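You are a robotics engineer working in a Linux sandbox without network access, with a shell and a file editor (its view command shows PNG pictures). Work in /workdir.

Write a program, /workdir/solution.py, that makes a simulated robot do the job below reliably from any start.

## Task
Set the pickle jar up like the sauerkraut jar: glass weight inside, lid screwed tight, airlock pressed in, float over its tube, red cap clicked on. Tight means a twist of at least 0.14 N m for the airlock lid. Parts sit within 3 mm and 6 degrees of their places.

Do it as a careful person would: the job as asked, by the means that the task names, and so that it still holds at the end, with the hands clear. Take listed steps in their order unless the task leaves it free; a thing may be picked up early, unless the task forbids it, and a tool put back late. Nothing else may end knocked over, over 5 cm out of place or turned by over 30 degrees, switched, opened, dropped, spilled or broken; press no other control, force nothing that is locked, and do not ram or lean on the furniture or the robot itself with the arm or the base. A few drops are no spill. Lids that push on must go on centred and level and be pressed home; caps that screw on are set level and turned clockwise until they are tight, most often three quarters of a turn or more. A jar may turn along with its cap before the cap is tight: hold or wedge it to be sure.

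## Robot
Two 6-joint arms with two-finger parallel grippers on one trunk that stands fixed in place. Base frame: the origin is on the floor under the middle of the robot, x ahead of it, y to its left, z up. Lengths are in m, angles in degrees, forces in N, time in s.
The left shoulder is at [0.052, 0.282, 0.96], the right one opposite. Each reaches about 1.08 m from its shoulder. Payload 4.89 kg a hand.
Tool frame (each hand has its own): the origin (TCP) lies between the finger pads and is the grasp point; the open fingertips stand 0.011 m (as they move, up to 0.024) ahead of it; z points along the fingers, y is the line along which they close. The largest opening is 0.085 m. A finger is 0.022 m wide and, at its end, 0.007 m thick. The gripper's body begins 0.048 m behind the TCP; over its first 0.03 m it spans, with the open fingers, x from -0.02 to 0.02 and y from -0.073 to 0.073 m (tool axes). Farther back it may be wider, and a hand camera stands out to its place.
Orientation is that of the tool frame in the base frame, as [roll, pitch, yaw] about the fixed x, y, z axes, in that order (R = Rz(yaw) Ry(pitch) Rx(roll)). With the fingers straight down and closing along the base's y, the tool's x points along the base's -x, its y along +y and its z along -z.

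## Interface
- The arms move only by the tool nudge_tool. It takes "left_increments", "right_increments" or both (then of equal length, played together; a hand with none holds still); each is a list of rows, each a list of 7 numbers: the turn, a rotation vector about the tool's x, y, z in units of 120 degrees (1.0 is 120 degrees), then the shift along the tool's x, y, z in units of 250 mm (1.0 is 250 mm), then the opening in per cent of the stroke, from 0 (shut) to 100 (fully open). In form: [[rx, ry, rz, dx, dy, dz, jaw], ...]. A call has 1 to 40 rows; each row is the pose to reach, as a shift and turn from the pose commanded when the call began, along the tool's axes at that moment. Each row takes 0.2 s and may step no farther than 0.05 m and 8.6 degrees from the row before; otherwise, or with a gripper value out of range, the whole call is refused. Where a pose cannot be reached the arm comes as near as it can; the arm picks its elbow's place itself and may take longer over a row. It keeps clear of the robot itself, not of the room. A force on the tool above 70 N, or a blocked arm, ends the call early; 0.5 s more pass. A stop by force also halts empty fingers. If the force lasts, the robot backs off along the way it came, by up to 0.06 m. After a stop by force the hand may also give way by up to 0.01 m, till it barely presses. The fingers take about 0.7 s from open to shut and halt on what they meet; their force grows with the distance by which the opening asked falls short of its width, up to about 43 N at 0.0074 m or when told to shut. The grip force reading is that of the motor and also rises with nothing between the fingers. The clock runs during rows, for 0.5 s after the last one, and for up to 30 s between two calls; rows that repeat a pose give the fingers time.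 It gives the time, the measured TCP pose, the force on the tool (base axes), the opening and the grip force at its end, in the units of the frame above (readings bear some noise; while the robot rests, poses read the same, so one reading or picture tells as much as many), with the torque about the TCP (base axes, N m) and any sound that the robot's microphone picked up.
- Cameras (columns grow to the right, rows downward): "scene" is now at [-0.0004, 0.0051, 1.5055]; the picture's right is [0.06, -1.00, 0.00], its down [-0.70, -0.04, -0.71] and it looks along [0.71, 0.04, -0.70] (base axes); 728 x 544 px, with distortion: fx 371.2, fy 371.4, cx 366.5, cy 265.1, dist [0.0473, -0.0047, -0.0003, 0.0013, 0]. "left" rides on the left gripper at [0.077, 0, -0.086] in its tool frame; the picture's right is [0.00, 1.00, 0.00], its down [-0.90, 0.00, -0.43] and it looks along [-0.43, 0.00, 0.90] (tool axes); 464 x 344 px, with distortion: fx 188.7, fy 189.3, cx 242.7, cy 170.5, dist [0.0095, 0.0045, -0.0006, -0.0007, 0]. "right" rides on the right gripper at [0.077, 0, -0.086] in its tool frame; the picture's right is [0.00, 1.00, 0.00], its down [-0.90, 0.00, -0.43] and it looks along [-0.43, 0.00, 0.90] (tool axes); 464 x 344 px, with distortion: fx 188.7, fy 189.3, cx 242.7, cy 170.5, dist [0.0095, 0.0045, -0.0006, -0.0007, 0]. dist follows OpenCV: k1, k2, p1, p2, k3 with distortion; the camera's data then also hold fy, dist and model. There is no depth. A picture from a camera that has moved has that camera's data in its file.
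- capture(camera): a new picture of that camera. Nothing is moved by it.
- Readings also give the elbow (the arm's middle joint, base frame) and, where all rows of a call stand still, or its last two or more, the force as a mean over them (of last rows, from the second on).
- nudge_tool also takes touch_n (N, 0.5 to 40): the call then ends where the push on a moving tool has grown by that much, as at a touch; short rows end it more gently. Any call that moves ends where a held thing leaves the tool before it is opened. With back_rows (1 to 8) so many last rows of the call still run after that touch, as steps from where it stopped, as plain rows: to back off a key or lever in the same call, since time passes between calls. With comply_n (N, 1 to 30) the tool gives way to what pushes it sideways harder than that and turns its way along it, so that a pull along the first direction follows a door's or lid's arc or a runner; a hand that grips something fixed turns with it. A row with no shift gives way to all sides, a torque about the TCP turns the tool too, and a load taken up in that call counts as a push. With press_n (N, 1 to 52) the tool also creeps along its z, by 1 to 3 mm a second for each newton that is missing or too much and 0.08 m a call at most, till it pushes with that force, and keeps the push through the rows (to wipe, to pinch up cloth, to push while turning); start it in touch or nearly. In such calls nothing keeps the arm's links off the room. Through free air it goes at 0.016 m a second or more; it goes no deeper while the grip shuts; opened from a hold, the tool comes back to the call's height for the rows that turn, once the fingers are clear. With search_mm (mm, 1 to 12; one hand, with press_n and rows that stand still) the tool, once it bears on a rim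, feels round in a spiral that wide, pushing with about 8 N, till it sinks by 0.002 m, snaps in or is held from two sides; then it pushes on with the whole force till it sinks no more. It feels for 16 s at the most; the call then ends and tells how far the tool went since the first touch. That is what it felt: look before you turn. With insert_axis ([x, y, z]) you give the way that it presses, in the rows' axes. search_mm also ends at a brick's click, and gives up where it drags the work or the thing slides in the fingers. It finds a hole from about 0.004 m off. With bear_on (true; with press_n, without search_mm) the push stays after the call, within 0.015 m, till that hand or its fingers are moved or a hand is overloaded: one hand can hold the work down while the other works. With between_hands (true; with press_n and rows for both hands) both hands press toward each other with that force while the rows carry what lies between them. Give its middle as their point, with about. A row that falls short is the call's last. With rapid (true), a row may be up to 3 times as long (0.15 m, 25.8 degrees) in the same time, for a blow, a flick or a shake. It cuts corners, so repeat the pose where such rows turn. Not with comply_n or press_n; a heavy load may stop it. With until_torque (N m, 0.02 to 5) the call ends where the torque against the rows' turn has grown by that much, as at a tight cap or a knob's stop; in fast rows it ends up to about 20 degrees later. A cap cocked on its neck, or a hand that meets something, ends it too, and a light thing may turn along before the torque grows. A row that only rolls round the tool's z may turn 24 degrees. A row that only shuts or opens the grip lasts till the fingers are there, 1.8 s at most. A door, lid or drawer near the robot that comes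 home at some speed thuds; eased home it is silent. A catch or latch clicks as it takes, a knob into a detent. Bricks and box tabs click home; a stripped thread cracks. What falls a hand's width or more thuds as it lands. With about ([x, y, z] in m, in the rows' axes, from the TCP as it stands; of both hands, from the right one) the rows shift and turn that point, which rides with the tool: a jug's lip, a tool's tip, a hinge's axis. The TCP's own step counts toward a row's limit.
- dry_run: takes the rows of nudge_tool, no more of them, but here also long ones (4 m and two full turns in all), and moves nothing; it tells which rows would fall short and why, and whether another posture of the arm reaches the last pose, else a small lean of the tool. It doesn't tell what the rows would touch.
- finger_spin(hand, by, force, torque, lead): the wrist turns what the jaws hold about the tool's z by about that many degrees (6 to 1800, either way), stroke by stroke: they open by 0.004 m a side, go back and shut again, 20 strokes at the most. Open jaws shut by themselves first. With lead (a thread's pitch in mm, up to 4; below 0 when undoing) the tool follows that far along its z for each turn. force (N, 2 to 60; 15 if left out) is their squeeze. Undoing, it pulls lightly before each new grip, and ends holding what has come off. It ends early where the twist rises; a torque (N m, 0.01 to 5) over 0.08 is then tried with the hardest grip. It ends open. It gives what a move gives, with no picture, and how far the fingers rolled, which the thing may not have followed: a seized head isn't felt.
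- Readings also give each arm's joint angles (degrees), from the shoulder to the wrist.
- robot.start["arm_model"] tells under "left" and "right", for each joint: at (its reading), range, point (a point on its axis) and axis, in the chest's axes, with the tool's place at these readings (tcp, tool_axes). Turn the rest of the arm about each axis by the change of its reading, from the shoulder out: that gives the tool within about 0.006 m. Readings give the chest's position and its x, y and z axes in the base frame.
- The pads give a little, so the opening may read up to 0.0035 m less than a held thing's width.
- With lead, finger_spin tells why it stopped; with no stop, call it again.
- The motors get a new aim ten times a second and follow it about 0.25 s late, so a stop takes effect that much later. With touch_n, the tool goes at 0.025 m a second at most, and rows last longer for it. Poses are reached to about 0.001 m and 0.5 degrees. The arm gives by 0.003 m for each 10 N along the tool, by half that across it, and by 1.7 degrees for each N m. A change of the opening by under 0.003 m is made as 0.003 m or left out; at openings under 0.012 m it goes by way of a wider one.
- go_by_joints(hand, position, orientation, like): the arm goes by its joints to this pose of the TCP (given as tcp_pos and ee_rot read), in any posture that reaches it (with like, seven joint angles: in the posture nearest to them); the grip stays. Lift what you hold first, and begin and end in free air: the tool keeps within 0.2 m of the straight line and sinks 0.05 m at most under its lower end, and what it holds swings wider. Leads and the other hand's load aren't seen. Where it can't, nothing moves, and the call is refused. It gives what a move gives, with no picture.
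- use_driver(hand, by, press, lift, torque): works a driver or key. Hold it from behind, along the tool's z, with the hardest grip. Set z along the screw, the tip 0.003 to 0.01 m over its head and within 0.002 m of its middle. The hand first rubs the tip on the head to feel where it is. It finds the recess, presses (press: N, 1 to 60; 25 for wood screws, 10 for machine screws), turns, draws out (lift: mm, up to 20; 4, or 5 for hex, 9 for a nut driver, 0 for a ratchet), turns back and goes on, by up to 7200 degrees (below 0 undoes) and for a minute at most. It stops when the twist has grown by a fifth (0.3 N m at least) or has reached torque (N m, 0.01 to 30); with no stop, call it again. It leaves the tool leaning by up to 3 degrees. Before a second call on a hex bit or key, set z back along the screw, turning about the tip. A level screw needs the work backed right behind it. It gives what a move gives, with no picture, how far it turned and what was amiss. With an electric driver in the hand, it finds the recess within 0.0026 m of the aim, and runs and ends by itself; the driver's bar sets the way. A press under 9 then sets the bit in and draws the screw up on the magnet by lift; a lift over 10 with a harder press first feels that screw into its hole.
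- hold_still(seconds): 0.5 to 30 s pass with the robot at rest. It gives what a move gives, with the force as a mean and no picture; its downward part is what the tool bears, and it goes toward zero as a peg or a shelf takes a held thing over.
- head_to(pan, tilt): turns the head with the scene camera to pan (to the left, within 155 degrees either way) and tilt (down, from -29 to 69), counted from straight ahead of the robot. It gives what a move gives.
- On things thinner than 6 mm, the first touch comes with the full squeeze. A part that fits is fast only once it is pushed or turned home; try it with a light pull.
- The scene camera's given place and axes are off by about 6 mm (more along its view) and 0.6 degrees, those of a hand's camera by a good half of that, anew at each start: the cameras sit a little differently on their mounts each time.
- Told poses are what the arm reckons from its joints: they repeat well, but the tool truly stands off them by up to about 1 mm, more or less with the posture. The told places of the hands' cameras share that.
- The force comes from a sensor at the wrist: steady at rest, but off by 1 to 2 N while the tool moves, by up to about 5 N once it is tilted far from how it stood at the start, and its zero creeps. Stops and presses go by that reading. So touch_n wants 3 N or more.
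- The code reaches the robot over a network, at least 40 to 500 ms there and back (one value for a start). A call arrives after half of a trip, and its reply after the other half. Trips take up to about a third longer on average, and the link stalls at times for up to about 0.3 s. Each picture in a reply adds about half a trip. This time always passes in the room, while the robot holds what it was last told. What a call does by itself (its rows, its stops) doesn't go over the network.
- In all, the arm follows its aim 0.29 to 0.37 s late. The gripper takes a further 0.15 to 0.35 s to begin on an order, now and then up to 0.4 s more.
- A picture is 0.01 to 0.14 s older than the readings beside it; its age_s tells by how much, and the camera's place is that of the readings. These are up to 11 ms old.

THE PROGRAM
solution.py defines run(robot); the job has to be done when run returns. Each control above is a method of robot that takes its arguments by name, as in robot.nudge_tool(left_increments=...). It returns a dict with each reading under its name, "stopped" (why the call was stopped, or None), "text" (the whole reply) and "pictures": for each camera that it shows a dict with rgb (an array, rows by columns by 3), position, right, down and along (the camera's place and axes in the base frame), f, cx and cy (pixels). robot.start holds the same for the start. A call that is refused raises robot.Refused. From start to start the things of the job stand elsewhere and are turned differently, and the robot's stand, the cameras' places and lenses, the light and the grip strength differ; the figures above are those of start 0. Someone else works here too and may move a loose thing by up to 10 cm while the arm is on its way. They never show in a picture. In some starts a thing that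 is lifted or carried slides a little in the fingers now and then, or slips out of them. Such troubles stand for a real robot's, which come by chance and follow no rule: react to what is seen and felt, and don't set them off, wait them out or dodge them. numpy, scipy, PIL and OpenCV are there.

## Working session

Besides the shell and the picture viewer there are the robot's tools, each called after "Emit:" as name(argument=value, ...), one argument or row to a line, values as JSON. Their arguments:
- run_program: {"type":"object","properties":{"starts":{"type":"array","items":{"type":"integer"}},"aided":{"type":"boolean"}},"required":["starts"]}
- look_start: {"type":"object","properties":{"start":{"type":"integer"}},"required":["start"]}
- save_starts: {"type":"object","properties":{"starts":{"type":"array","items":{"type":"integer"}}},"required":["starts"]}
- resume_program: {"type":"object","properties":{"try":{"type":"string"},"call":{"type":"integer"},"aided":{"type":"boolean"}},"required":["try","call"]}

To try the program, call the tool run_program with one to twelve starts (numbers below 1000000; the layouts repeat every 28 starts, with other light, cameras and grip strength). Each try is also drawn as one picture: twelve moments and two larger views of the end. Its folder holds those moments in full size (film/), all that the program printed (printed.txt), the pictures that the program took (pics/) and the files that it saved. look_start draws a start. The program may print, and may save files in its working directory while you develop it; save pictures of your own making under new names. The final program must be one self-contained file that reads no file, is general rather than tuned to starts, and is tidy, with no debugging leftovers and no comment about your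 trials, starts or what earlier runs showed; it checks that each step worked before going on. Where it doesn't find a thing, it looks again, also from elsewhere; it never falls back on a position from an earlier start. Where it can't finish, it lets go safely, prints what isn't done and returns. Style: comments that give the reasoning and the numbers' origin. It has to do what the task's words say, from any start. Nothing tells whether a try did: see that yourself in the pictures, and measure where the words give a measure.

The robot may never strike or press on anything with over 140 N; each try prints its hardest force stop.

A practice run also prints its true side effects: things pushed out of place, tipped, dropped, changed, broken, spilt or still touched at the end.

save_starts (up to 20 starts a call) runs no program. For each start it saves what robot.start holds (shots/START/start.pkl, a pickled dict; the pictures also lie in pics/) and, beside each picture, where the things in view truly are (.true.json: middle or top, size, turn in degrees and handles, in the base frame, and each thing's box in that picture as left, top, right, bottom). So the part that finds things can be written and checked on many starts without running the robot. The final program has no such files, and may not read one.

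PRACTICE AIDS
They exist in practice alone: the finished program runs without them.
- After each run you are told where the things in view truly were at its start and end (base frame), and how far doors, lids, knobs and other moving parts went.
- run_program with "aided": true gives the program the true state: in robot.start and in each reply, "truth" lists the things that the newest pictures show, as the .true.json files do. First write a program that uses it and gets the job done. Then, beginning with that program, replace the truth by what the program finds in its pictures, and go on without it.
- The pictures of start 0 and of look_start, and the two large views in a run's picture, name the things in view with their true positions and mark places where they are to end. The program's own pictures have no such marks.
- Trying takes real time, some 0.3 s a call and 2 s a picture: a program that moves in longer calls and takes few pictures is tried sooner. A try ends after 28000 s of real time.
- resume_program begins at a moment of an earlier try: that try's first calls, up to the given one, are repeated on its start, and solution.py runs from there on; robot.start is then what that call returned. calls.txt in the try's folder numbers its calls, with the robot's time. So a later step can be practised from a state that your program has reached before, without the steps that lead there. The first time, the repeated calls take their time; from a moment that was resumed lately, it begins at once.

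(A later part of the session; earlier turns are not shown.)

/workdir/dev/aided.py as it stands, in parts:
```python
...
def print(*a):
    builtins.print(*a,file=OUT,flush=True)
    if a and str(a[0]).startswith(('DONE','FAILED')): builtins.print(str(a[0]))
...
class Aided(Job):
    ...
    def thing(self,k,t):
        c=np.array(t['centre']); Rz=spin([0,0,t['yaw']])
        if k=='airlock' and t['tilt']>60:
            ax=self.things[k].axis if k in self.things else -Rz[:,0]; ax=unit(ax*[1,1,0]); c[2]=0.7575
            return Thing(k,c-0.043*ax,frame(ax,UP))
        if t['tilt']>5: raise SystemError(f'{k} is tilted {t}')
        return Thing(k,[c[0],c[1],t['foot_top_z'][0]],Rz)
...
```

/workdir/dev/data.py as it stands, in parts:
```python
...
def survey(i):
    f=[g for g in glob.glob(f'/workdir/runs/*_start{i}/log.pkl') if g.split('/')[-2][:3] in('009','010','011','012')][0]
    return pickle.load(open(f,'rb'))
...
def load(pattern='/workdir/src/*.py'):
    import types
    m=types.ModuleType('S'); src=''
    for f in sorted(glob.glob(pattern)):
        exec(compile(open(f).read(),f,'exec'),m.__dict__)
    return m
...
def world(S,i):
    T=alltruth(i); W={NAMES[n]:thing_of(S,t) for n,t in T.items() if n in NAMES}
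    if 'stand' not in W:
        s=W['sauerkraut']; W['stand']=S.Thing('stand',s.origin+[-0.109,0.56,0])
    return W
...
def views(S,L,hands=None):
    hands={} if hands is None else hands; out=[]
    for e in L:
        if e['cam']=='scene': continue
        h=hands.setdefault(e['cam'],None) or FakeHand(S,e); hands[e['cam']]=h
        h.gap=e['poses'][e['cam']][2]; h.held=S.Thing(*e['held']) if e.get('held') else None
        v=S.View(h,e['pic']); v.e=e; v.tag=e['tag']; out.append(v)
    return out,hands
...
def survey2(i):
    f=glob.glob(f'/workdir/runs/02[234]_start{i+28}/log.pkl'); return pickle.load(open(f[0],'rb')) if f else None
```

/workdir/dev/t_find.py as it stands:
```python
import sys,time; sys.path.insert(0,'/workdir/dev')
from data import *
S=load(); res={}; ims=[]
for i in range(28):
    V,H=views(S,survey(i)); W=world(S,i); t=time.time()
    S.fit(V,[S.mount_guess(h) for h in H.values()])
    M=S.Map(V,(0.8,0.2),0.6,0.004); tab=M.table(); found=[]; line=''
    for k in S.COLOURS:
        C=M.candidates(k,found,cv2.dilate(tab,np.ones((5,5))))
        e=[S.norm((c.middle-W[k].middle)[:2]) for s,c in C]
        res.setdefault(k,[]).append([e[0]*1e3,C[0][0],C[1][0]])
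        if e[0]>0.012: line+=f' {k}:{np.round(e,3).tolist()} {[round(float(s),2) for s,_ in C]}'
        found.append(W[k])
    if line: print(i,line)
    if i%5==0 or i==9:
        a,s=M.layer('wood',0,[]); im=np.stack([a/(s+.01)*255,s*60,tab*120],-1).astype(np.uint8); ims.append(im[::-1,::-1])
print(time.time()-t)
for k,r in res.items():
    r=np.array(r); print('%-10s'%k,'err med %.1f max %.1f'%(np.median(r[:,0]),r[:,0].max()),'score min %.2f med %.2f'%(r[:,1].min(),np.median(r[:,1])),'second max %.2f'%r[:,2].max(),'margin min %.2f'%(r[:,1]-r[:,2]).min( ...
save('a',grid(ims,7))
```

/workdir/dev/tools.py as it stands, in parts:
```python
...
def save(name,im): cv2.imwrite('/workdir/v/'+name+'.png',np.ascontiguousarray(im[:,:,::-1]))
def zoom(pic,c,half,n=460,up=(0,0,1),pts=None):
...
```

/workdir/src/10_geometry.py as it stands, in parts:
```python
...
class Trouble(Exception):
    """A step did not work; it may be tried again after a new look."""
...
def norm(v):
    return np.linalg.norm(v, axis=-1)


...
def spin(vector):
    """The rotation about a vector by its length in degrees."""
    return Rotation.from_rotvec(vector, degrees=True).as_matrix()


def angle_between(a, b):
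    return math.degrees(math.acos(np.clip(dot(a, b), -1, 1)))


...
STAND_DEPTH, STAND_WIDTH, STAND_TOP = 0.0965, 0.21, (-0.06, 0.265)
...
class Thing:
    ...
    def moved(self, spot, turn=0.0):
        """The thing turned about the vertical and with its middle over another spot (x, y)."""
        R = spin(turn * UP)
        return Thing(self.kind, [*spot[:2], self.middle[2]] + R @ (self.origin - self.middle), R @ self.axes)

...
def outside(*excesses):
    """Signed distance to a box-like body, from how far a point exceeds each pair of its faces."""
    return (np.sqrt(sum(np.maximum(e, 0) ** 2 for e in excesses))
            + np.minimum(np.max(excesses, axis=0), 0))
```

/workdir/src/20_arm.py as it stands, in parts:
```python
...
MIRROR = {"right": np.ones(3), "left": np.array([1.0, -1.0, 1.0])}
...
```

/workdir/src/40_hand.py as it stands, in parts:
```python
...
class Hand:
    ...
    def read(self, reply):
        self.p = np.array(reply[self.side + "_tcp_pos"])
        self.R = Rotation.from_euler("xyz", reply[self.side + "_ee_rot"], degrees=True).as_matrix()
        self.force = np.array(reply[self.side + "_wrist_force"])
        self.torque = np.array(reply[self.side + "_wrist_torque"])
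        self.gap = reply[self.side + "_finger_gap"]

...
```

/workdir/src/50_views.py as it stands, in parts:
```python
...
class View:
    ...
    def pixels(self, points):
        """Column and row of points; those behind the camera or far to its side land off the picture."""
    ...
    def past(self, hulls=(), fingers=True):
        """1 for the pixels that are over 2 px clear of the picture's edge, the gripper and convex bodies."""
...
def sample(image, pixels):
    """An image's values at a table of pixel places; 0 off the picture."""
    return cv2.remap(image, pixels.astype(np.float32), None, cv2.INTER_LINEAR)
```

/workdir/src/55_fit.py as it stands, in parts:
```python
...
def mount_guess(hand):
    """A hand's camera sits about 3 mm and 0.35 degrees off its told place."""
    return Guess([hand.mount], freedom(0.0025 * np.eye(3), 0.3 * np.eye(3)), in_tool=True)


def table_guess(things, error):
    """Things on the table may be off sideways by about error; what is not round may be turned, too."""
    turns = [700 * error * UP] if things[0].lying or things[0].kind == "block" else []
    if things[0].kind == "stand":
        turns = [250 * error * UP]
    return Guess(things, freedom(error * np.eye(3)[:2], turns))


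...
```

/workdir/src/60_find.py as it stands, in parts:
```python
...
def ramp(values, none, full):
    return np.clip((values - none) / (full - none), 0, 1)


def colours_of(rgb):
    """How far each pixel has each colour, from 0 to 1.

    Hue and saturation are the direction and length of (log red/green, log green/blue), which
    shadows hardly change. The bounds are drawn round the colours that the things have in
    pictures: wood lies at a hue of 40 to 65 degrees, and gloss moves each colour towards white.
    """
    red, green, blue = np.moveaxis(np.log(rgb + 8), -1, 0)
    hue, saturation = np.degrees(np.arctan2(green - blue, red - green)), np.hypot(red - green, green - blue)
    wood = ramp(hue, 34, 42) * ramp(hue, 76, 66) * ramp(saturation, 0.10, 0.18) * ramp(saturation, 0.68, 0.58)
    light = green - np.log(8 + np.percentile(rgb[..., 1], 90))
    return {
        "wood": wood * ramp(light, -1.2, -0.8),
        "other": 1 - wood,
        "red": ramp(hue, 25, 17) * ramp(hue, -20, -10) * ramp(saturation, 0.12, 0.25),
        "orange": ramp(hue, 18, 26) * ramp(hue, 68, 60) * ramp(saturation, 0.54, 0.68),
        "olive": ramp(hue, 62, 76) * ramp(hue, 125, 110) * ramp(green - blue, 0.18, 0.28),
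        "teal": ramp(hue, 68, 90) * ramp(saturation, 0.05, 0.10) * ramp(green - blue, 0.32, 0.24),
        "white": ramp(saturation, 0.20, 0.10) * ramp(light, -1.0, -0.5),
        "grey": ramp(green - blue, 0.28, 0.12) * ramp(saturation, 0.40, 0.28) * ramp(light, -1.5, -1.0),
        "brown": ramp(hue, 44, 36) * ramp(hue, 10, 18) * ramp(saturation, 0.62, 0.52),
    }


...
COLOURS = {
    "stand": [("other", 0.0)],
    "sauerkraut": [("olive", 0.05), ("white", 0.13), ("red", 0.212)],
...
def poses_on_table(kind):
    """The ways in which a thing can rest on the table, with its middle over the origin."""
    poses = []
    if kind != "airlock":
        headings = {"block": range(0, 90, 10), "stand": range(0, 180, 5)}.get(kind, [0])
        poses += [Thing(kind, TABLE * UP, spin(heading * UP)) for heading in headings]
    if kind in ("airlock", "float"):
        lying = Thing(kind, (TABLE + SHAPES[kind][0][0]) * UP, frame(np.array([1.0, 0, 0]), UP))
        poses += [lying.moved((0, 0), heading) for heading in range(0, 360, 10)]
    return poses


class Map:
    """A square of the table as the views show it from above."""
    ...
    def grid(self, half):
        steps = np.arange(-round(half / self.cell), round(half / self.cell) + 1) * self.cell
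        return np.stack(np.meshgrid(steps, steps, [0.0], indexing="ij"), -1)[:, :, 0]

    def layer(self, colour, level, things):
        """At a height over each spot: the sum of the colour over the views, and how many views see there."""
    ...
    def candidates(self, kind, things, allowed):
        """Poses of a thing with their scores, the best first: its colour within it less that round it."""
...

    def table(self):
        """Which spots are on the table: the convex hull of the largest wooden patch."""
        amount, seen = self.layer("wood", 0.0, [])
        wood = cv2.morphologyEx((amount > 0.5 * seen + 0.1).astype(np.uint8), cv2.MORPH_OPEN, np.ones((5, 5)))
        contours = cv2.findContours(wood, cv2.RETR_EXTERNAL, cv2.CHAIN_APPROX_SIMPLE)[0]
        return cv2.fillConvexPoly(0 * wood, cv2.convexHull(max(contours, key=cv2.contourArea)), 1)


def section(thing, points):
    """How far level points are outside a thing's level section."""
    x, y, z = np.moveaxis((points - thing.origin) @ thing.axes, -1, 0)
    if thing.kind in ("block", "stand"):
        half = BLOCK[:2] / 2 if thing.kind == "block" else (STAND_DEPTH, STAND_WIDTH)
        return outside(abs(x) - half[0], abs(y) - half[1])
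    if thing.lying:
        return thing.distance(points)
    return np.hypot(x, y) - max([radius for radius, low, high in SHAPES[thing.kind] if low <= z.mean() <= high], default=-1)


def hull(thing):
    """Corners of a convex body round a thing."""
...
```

View /workdir/v/a.png

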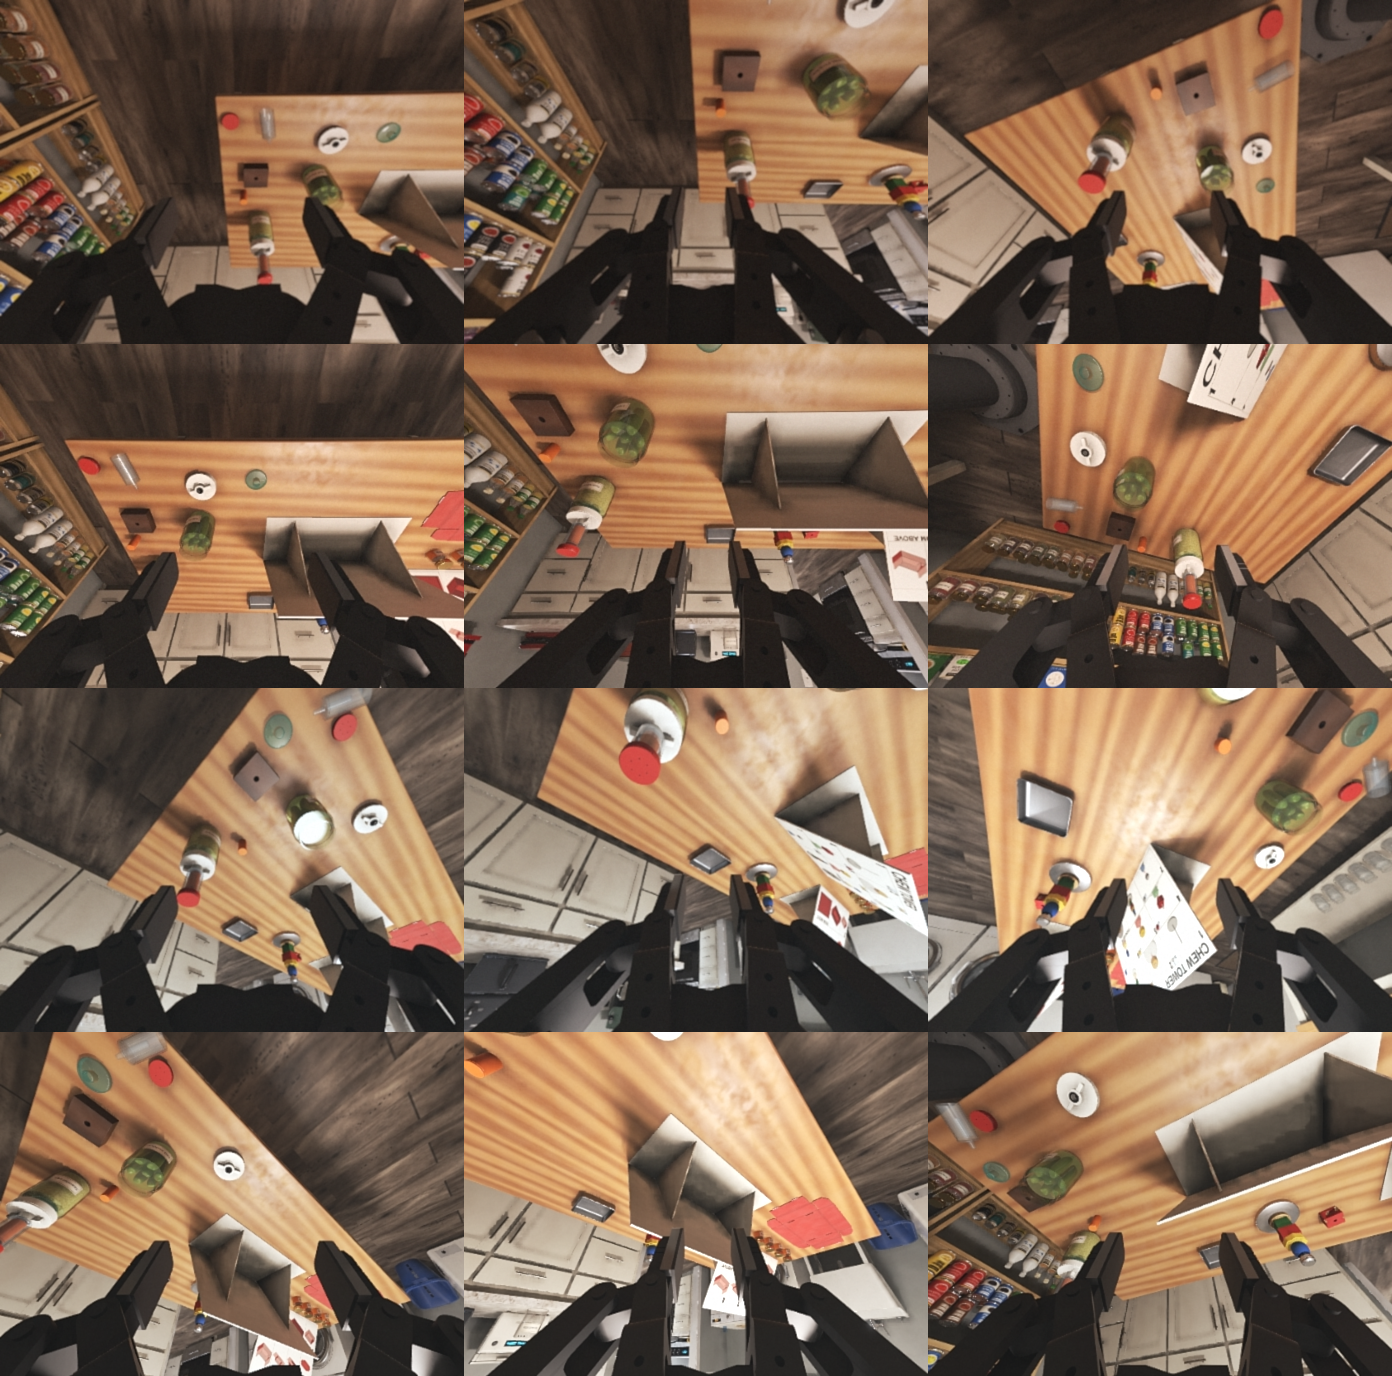

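```bash
cd /workdir && sed -i 's/views(S,survey(i))/views(S,survey2(i))/' dev/t_find.py && time python3 dev/t_find.py && cat > /tmp/a.py <<'EOF'
import sys; sys.path.insert(0,'/workdir/dev')
from data import *
S=load(); ims=[]
for i in range(0,28,2):
    if i==8: i=9
    V,H=views(S,survey2(i)); M=S.Map(V,(0.8,0.2),0.6,0.004)
    st=[]
    for v in V:
        px=v.pixels(M.spots); f=S.sample(v.past(),px); c=S.sample(v.rgb,px); c[f<0.99]=np.nan; st.append(c)
    import warnings; warnings.simplefilter('ignore')
    im=np.nan_to_num(np.nanmean(st,0)).astype(np.uint8); ims.append(im[::-1,::-1])
save('b',grid(ims,5))
EOF
python3 /tmp/a.py
```

```text
0  stand:[0.536, 0.55, 0.514] [0.31, 0.29, 0.29] block:[0.63, 0.637, 0.947] [0.47, 0.46, 0.43]
1  stand:[0.426, 0.398, 0.382] [0.47, 0.42, 0.4]
3  stand:[0.436, 0.452, 0.482] [0.26, 0.25, 0.25] airlock:[0.015, 0.5, 0.468] [0.69, 0.56, 0.53]
4  stand:[0.425, 0.401, 0.377] [0.53, 0.47, 0.47] float:[0.86, 0.003, 0.879] [0.53, 0.43, 0.25]
8  stand:[0.496, 0.507, 0.503] [0.28, 0.27, 0.26] airlock:[0.712, 0.002, 0.655] [0.53, 0.53, 0.52]
10  stand:[0.42, 0.005, 0.113] [0.24, 0.23, 0.23] airlock:[0.368, 0.467, 0.461] [0.59, 0.54, 0.5]
12  block:[0.637, 0.013, 0.912] [0.47, 0.45, 0.42]
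13  stand:[0.376, 0.366, 0.413] [0.38, 0.35, 0.35] block:[1.012, 0.203, 0.884] [0.43, 0.43, 0.4]
16  stand:[0.548, 0.405, 0.559] [0.28, 0.27, 0.27] airlock:[0.014, 0.794, 0.767] [0.62, 0.55, 0.52]
17  stand:[0.535, 0.509, 0.054] [0.3, 0.29, 0.28] block:[0.628, 0.003, 0.36] [0.41, 0.4, 0.39]
18  stand:[0.155, 0.178, 0.133] [0.3, 0.29, 0.28] airlock:[0.538, 0.507, 0.019] [0.55, 0.49, 0.48]
20  stand:[0.415, 0.074, 0.042] [0.44, 0.41, 0.39] block:[0.041, 1.053, 0.998] [0.46, 0.38, 0.38]
21  stand:[0.424, 0.456, 0.398] [0.26, 0.25, 0.24] float:[0.719, 0.006, 0.717] [0.35, 0.34, 0.32] airlock:[0.5, 0.515, 0.461] [0.54, 0.52, 0.48]
22  stand:[0.125, 0.168, 0.417] [0.26, 0.25, 0.24]
24  stand:[0.479, 0.455, 0.487] [0.33, 0.32, 0.32]
25  stand:[0.097, 0.48, 0.314] [0.23, 0.21, 0.21]
26  stand:[0.486, 0.438, 0.499] [0.31, 0.31, 0.31]
5.956015110015869
stand      err med 140.0 max 548.0 score min 0.23 med 0.33 second max 0.47 margin min 0.00
sauerkraut err med 2.8 max 6.3 score min 0.36 med 0.49 second max 0.29 margin min 0.15
jar        err med 3.1 max 6.7 score min 0.41 med 0.47 second max 0.28 margin min 0.19
lid        err med 2.2 max 5.0 score min 0.53 med 0.83 second max 0.51 margin min 0.24
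cap        err med 2.2 max 7.1 score min 0.77 med 0.89 second max 0.68 margin min 0.16
weight     err med 2.2 max 7.0 score min 0.14 med 0.66 second max 0.23 margin min 0.05
float      err med 2.9 max 860.0 score min 0.35 med 0.52 second max 0.43 margin min 0.01
block      err med 6.3 max 1011.9 score min 0.41 med 0.56 second max 0.47 margin min 0.00
airlock    err med 3.6 max 711.9 score min 0.53 med 0.70 second max 0.62 margin min 0.00
real	2m35.448s
user	2m36.569s
sys	0m0.699s
```

View /workdir/v/b.png

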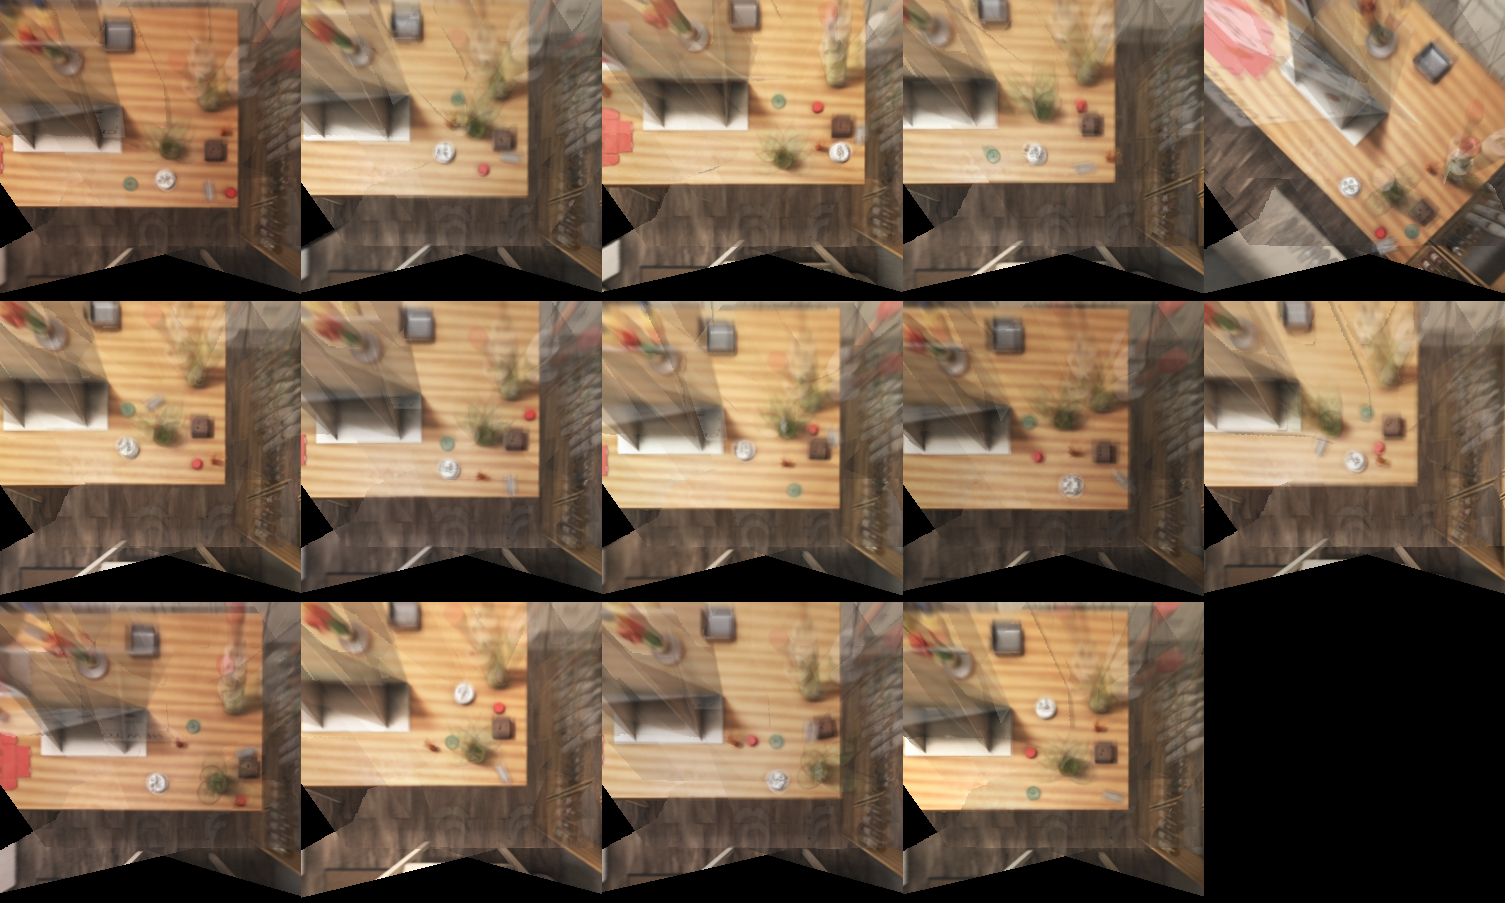

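View /workdir/v/a.png

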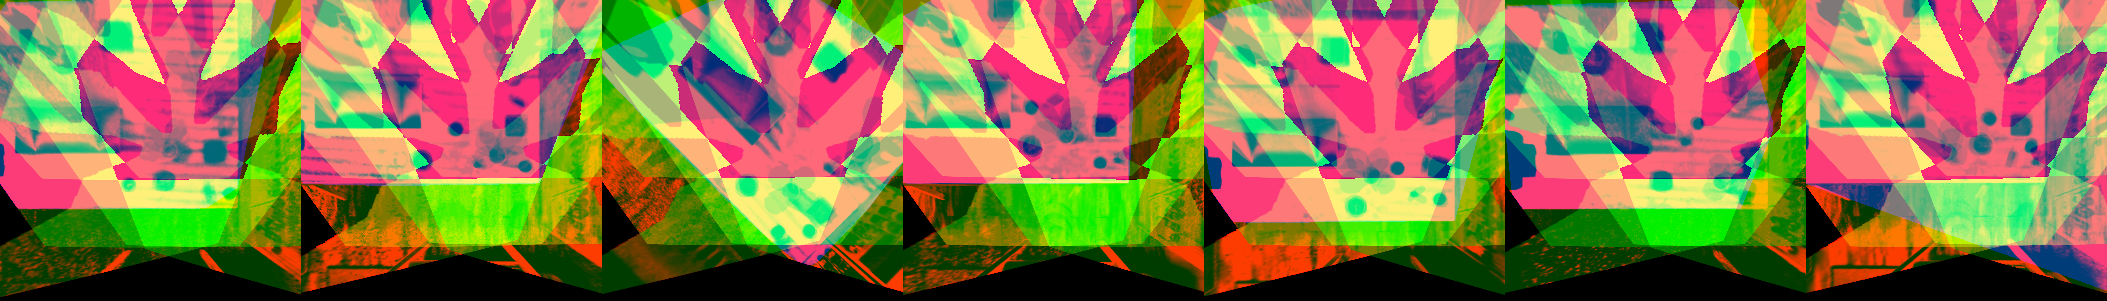

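```bash
cd /workdir && for d in runs/02[01]_start*; do echo -n "$(basename $d): "; grep -E -B1 "MOVED|TROUBLE" $d/out.txt | grep -v '^--' | cut -c1-70 | tr -s ' ' | tr '\n' '|' | cut -c1-420; echo; done; ls runs | tail -5; ls runs/021_start17
```

```text
020_start13: 
020_start15: 
020_start20: 
020_start22: 
020_start6: 
020_start7: 
021_start1: grip float right tilt 12 w 0.023| JAR MOVED [-0.0022 -0.0013]|

021_start10: TROUBLE put_weight there is no clear way for the hand|

021_start14: grip float left tilt 24 w 0.023| MOVED cap [ 0.005 -0.006 0. ]| MOVED cap [ 0.062 -0.067 0. ]|

021_start17: grip weight left tilt 24 w 0.018|TROUBLE put_weight the fingers did not close on the weight| [324] stopped in row 7 (left hand): the held thing left the tool; t|TROUBLE put_float the float left the fingers|

021_start18: grip weight left tilt 12 w 0.018| JAR MOVED [0.054 0.007]|

021_start19: 
021_start2: 
021_start20: grip airlock right tilt -105 w 0.009| MOVED airlock [ 0.0031 0.0001 -0.0002]|

021_start23:  turn 490.0 0.252 13.5 0.1105| MOVED airlock [-0.057 0.054 0. ]|

021_start24: grip airlock right tilt 90 w 0.035| MOVED airlock [-0.0025 -0.0019 0.0003]|grip airlock left tilt 50 w 0.035| JAR MOVED [-0.0024 0.0006]|

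021_start4: 
021_start9:  press 40.6 True|TROUBLE put_float there is no clear way for the hand|

023_start51
024_start52
024_start53
024_start54
024_start55
calls.txt
film
film.png
log.pkl
out.txt
pics
printed.txt
solution.pygrep: runs/020_start13/out.txt: No such file or directory
grep: runs/020_start15/out.txt: No such file or directory
grep: runs/020_start20/out.txt: No such file or directory
grep: runs/020_start22/out.txt: No such file or directory
grep: runs/020_start6/out.txt: No such file or directory
grep: runs/020_start7/out.txt: No such file or directory
```

```bash
cd /workdir && cat > /tmp/a.py <<'EOF'
import sys,warnings; sys.path.insert(0,'/workdir/dev'); warnings.simplefilter('ignore')
from data import *
S=load(); ims=[]
for i in range(28):
    V,H=views(S,survey2(i)); M=S.Map.__new__(S.Map); M.cell=0.004; M.spots=M.grid(0.6)+[0.8,0.2,0.74]; W=world(S,i)
    a=s=0
    for v in V:
        px=v.pixels(M.spots); f=S.sample(v.past(),px); w=v.rgb[...,0]-v.rgb[...,2]
        w=S.ramp(w/np.percentile(w,90),0.4,0.6)
        a=a+f*S.sample(w.astype(np.float32),px); s=s+f
    wood=cv2.morphologyEx((a>0.5*s+0.6).astype(np.uint8),cv2.MORPH_OPEN,np.ones((7,7)))
    c=max(cv2.findContours(wood,cv2.RETR_EXTERNAL,cv2.CHAIN_APPROX_SIMPLE)[0],key=cv2.contourArea)
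    tab=cv2.fillConvexPoly(0*wood,cv2.convexHull(c),1)
    sk=W['sauerkraut']; q=(M.spots-sk.origin)@(sk.axes@S.spin([0,0,90])); true=(q[...,0]>-0.41)&(q[...,1]>-0.12)&(q[...,0]<0.35)
    ims.append(np.stack([wood*255,tab*150,true*200],-1).astype(np.uint8)[::-1,::-1][::2,::2])
    print(i,{k:round(float(S.norm((t.middle-W['jar'].origin)[:2])),2) for k,t in W.items() if k in S.SEATS}, 'reach %.2f'%max(min(S.norm((t.middle-S.ARM_BASE*m)[:2]) for m in S.MIRROR.values()) for k,t in W.items() if k in S.SEATS)) if i%4==0 else 0
save('a',grid(ims,7))
EOF
python3 /tmp/a.py
```

```text
0 {'weight': 0.2, 'float': 0.22, 'lid': 0.12, 'airlock': 0.22, 'cap': 0.3} reach 0.87
4 {'weight': 0.23, 'float': 0.15, 'lid': 0.22, 'airlock': 0.31, 'cap': 0.25} reach 0.99
8 {'weight': 0.13, 'float': 0.08, 'lid': 0.13, 'airlock': 0.21, 'cap': 0.13} reach 0.85
12 {'weight': 0.15, 'float': 0.16, 'lid': 0.19, 'airlock': 0.22, 'cap': 0.2} reach 0.94
16 {'weight': 0.13, 'float': 0.14, 'lid': 0.26, 'airlock': 0.33, 'cap': 0.17} reach 0.86
20 {'weight': 0.24, 'float': 0.21, 'lid': 0.24, 'airlock': 0.17, 'cap': 0.12} reach 0.93
24 {'weight': 0.2, 'float': 0.34, 'lid': 0.17, 'airlock': 0.17, 'cap': 0.29} reach 0.92
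```

View /workdir/v/a.png

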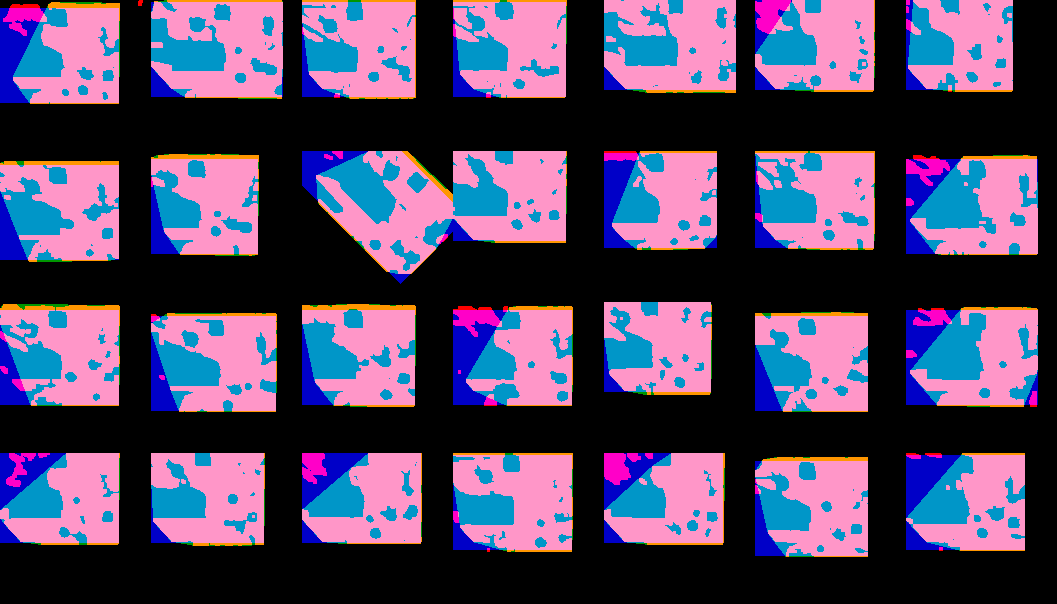

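```bash
cd /workdir && python3 - <<'EOF'
import re
s=open('src/60_find.py').read()
old=s[s.index('    wood = ramp(hue, 34, 42)'):s.index('        "red":')]
new='''    light = green - np.log(8 + np.percentile(rgb[..., 1], 90))
    warmth = rgb[..., 0] - rgb[..., 2]  # the table has over twice as much of it as floor and shelves
    wood = ramp(warmth / max(np.percentile(warmth, 90), 1), 0.4, 0.6)
    return {
        "wood": wood,
        "other": 1 - wood,
'''
s=s.replace(old,new)
s=s.replace('"stand": [("other", 0.0)],','"stand": [("other", 0.0), ("white", 0.002)],')
s=s.replace('"stand": range(0, 180, 5)','"stand": range(0, 360, 5)')
old=s[s.index('    def table(self):'):s.index('def section(')]
new='''    def table(self):
        """How far each spot is inside the table's edge: the hull of what two views or more see as wood."""
        amount, seen = self.layer("wood", 0.0, [])
        wood = cv2.morphologyEx((amount > 0.5 * seen + 0.6).astype(np.uint8), cv2.MORPH_OPEN, np.ones((7, 7)))
        if not wood.any():
            raise Trouble("the table can't be seen")
        top = cv2.fillConvexPoly(0 * wood, cv2.convexHull(cv2.findNonZero(wood)), 1)
        return self.cell * (cv2.distanceTransform(top, cv2.DIST_L2, 5) - cv2.distanceTransform(1 - top, cv2.DIST_L2, 5))


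'''
s=s.replace(old,new)
s=s.replace('''    if thing.kind in ("block", "stand"):
        half''','''    if thing.kind == "stand" and z.mean() > 0.001:  # of its plate, a strip 40 mm wide lies in the light
        return outside(abs(x + STAND_DEPTH - 0.02) - 0.02, abs(y) - STAND_WIDTH)
    if thing.kind in ("block", "stand"):
        half''')
open('src/60_find.py','w').write(s)
EOF
cat > dev/t_find.py <<'EOF'
import sys,time; sys.path.insert(0,'/workdir/dev')
from data import *
from multiprocessing import Pool
cv2.setNumThreads(1)
S=load()
def one(i):
    V,H=views(S,survey2(i)); W=world(S,i); t=time.time(); out=[]
    S.fit(V,[S.mount_guess(h) for h in H.values()])
    M=S.Map(V,(0.8,0.2),0.6,0.004); tab=M.table(); found=[]
    reach=np.min([S.norm((M.spots-S.ARM_BASE*m)[...,:2]) for m in S.MIRROR.values()],0)
    for k in S.COLOURS:
        for n,(s,c) in enumerate(M.candidates(k,found,(tab>-0.02)&(reach<1.15))):
            for turn in (0,180) if c.lying else (0,):
                th=c.moved(c.middle,turn); g=S.table_guess([th],0.004); S.fit(V,[g],found)
                e=S.norm((th.middle-W[k].middle)[:2]); a=S.angle_between(th.axis,W[k].axis) if k not in('stand','block') else S.angle_between(th.axes[:,0],W[k].axes[:,0])
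                if k=='block': a=abs((a+45)%90-45)
                out.append((i,k,n,s,g.support,g.seen,e*1e3,a))
        found.append(W[k])
    return out
if __name__=='__main__':
    R=sum(Pool(2).map(one,range(28)),[]); pickle.dump(R,open('/tmp/R.pkl','wb'))
    for k in S.COLOURS:
        r=np.array([x[:1]+x[2:] for x in R if x[1]==k],float); ok=(r[:,5]<(25 if k=='stand' else 10))&(r[:,6]<20)
        T=np.array([r[ok&(r[:,0]==i)][np.argmax(r[ok&(r[:,0]==i)][:,2:4].sum(1))] for i in range(28) if (ok&(r[:,0]==i)).any()]); F=r[~ok]
        print('%-10s'%k,len(T),'true: score %.2f..%.2f sup %.2f..%.2f sum>=%.2f err %.1f/%.1f ang %.1f'%(T[:,2].min(),np.median(T[:,2]),T[:,3].min(),np.median(T[:,3]),T[:,2:4].sum(1).min(),np.median(T[:,5]),T[:,5].max(),T[:,6].max()),'| false: score %.2f sup %.2f sum %.2f'%(F[:,2].max(),F[:,3].max(),F[:,2:4].sum(1).max()))
        for i in range(28):
            q=r[r[:,0]==i]; b=np.argmax(q[:,2:4].sum(1))
            if not ok[r[:,0]==i][b]: print('    wrong',i,q[b,1:].round(2),'true',T[T[:,0]==i][:,1:].round(2))
EOF
time python3 dev/t_find.py
```

```text
stand      28 true: score 0.44..0.56 sup 0.52..0.63 sum>=1.03 err 2.1/6.5 ang 0.4 | false: score 0.53 sup 0.49 sum 1.00
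sauerkraut 28 true: score 0.36..0.49 sup 0.44..0.56 sum>=0.91 err 1.6/8.8 ang 0.0 | false: score 0.29 sup 0.37 sum 0.59
jar        28 true: score 0.41..0.47 sup 0.35..0.43 sum>=0.80 err 1.5/3.2 ang 0.0 | false: score 0.28 sup 0.40 sum 0.61
lid        28 true: score 0.53..0.83 sup 0.56..0.69 sum>=1.14 err 1.2/2.9 ang 0.0 | false: score 0.51 sup 0.41 sum 0.82
cap        28 true: score 0.77..0.89 sup 0.50..0.72 sum>=1.33 err 1.3/3.8 ang 0.0 | false: score 0.68 sup 0.55 sum 1.02
weight     28 true: score 0.14..0.66 sup 0.39..0.56 sum>=0.67 err 1.4/3.6 ang 0.0 | false: score 0.23 sup 0.28 sum 0.41
float      20 true: score 0.41..0.53 sup 0.44..0.62 sum>=0.96 err 1.4/3.7 ang 0.0 | false: score 0.64 sup 0.59 sum 1.00
    wrong 2 [  0.     0.64   0.36 121.52  11.69  90.  ] true []
    wrong 4 [  0.     0.53   0.29  55.88 849.85  90.  ] true []
    wrong 7 [  0.     0.52   0.28 112.44   0.64  90.  ] true []
    wrong 8 [  0.     0.46   0.29 181.89  12.35  90.  ] true []
    wrong 21 [  1.     0.34   0.32 152.55  10.45  90.  ] true []
    wrong 22 [  0.     0.47   0.39 152.59  10.26  90.  ] true []
    wrong 24 [  0.     0.46   0.37 144.91  11.32  90.  ] true []
    wrong 26 [  0.     0.47   0.36 131.7    9.95  90.  ] true []
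block      26 true: score 0.38..0.57 sup 0.46..0.64 sum>=0.94 err 1.2/3.3 ang 1.3 | false: score 0.47 sup 0.43 sum 0.81
    wrong 0 [  0.     0.47   0.22 210.45 638.84  20.79] true []
    wrong 20 [  0.     0.46   0.3  337.22  40.37  13.85] true []
airlock    26 true: score 0.35..0.71 sup 0.29..0.39 sum>=0.66 err 1.3/7.7 ang 3.9 | false: score 0.83 sup 0.45 sum 1.18
    wrong 10 [  0.     0.43   0.34 432.61  20.33 175.86] true [[  2.     0.35   0.36 436.62   1.11   3.87]]
    wrong 16 [  0.     0.62   0.29 646.02  17.92 179.55] true []
    wrong 18 [  0.     0.48   0.26 538.63  18.96 179.03] true [[  1.     0.36   0.29 516.44   1.98   0.83]]
    wrong 21 [  0.     0.54   0.37 254.97 494.08 123.38] true [[  2.     0.45   0.38 522.8    2.54   1.62]]
    wrong 25 [  0.     0.7    0.36 682.75   3.23  86.44] true []
real	3m39.674s
user	6m28.419s
sys	0m2.322s
```

```bash
cd /workdir && cat > /tmp/a.py <<'EOF'
import sys,warnings; sys.path.insert(0,'/workdir/dev'); warnings.simplefilter('ignore')
from data import *
S=load(); ims=[]
for i,k in ((10,'airlock'),(16,'airlock'),(18,'airlock'),(21,'airlock'),(25,'airlock'),(0,'block'),(20,'block')):
    V,H=views(S,survey2(i)); W=world(S,i)
    for v in V: ims.append(zoom(v.lens,W[k].middle,0.085,170,up=(1,0,0)))
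    M=S.Map(V,W[k].middle,0.085,0.001); col,lev=S.COLOURS[k][0]; keys=list(S.COLOURS); a,s=M.layer(col,lev,[W[q] for q in keys[:keys.index(k)]])
    ims.append(np.repeat((a/(s+.2)*255).astype(np.uint8)[::-1,::-1,None],3,2))
save('a',grid(ims,7))
EOF
python3 /tmp/a.py
```

```text
(no output)
```

View /workdir/v/a.png

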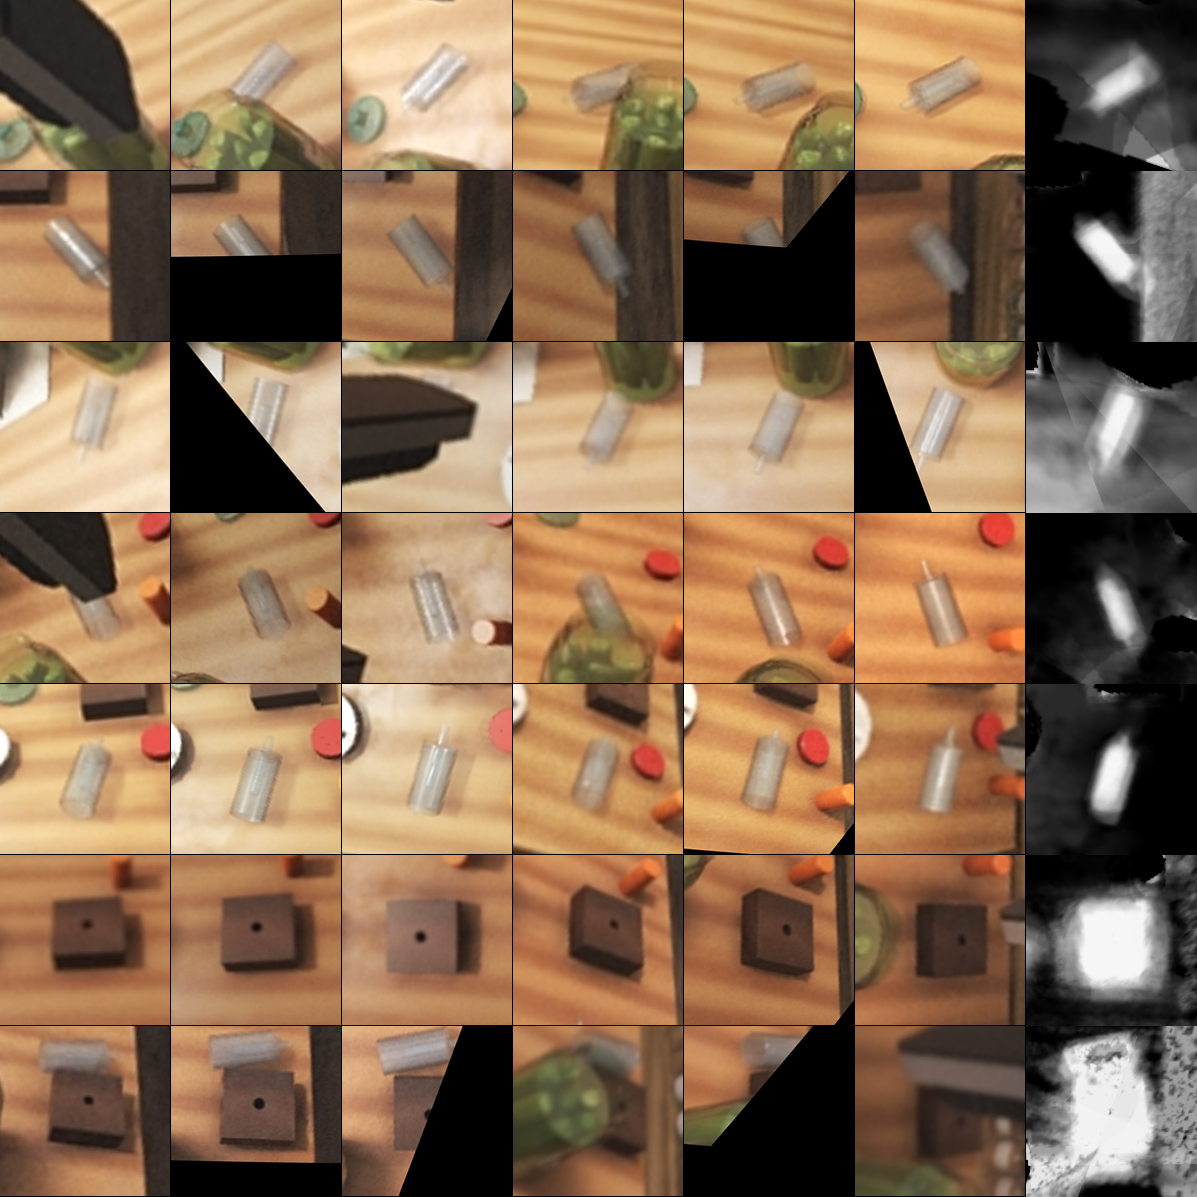

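```bash
cd /workdir && cat > /tmp/a.py <<'EOF'
import sys,warnings; sys.path.insert(0,'/workdir/dev'); warnings.simplefilter('ignore')
from data import *
S=load(); R=[]
def ch(c): c=np.log(np.asarray(c)+8); return np.stack([c[...,0]-c[...,1],c[...,1]-c[...,2]],-1)
pts={'lid':[(0.03*np.cos(t),0.03*np.sin(t),0.018) for t in np.arange(0,6.2,.5)],'cap':[(0.01*np.cos(t),0.01*np.sin(t),0.012) for t in np.arange(0,6.2,.5)],
 'block':[(0.02*np.cos(t),0.02*np.sin(t),0.028) for t in np.arange(0,6.2,.5)],'weight':[(0.018*np.cos(t),0.018*np.sin(t),0.01) for t in np.arange(0,6.2,.5)],
 'float':[(0,0,z) for z in np.linspace(.015,.04,13)],'airlock':[(0,0,z) for z in np.linspace(.03,.075,13)],'jar':[(0,0,z) for z in np.linspace(.03,.08,13)]}
D={k:[] for k in pts}; T=[]
for i in range(28):
  for L in (survey2(i),survey(i)):
    V,H=views(S,L); W=world(S,i)
    for h in H.values():
        U=[v for v in V if v.hand is h]; tt=[]
        for v in U:
            w=v.rgb[...,0]-v.rgb[...,2]; m=w>0.8*np.percentile(w,90); tt.append([*np.median(ch(v.rgb[m]),0),np.median(v.rgb[m][:,1])])
        t=np.mean(tt,0); T.append([*t,*np.std(tt,0)])
        for k,p in pts.items():
            P=W[k].origin+np.array(p)@W[k].axes.T
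            for v,t1 in zip(U,tt):
                px=v.pixels(P)[None]; f=S.sample(v.past([S.hull(W[q]) for q in ('jar','stand','sauerkraut') if q!=k]),px)[0]
                if f.min()>.99:
                    c=S.sample(v.rgb,px)[0]; D[k].append([*np.median(ch(c),0),*t[:2],*t1[:2],np.log(np.median(c[:,1])/t1[2])])
T=np.array(T); print('table',T.mean(0).round(3),T.std(0).round(3))
for k,d in D.items():
    d=np.array(d); mad=lambda x:(np.percentile(x,[5,50,95],0).T.round(2).tolist())
    print('%-8s'%k,len(d),'raw',mad(d[:,:2]),'\n   balanced',mad(d[:,:2]-d[:,2:4]+T.mean(0)[:2]),'per view',mad(d[:,:2]-d[:,4:6]+T.mean(0)[:2]),'light',mad(d[:,6]))
EOF
python3 /tmp/a.py
```

```text
table [  0.241   0.35  158.085   0.007   0.008   6.179] [ 0.04   0.034 13.929  0.005  0.006  3.969]
lid      228 raw [[-0.02, 0.02, 0.07], [0.0, 0.03, 0.09]] 
   balanced [[-0.03, 0.03, 0.07], [-0.01, 0.03, 0.08]] per view [[-0.02, 0.03, 0.07], [-0.01, 0.04, 0.08]] light [0.26, 0.39, 0.47]
cap      237 raw [[0.34, 0.9, 1.11], [0.05, 0.1, 0.17]] 
   balanced [[0.35, 0.91, 1.08], [0.06, 0.1, 0.17]] per view [[0.35, 0.91, 1.09], [0.06, 0.1, 0.17]] light [-0.98, -0.69, -0.0]
block    227 raw [[0.13, 0.3, 0.38], [0.09, 0.18, 0.26]] 
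   balanced [[0.16, 0.3, 0.38], [0.11, 0.18, 0.23]] per view [[0.17, 0.3, 0.39], [0.12, 0.18, 0.22]] light [-0.98, -0.67, -0.13]
weight   204 raw [[-0.09, -0.03, 0.05], [0.13, 0.21, 0.3]] 
   balanced [[-0.08, -0.03, 0.03], [0.15, 0.21, 0.26]] per view [[-0.09, -0.02, 0.03], [0.15, 0.21, 0.27]] light [-0.27, -0.12, 0.11]
float    251 raw [[0.16, 0.54, 0.77], [0.13, 0.52, 0.65]] 
   balanced [[0.17, 0.53, 0.76], [0.18, 0.52, 0.63]] per view [[0.17, 0.53, 0.76], [0.17, 0.52, 0.63]] light [-1.09, -0.37, 0.22]
airlock  220 raw [[-0.01, 0.05, 0.12], [0.0, 0.05, 0.12]] 
   balanced [[-0.0, 0.05, 0.12], [0.01, 0.05, 0.11]] per view [[-0.01, 0.05, 0.11], [0.01, 0.06, 0.11]] light [-0.11, 0.06, 0.28]
jar      246 raw [[-0.09, -0.02, 0.05], [0.19, 0.39, 0.49]] 
   balanced [[-0.1, -0.02, 0.05], [0.23, 0.38, 0.46]] per view [[-0.1, -0.02, 0.05], [0.23, 0.38, 0.46]] light [-0.9, -0.42, 0.01]
```

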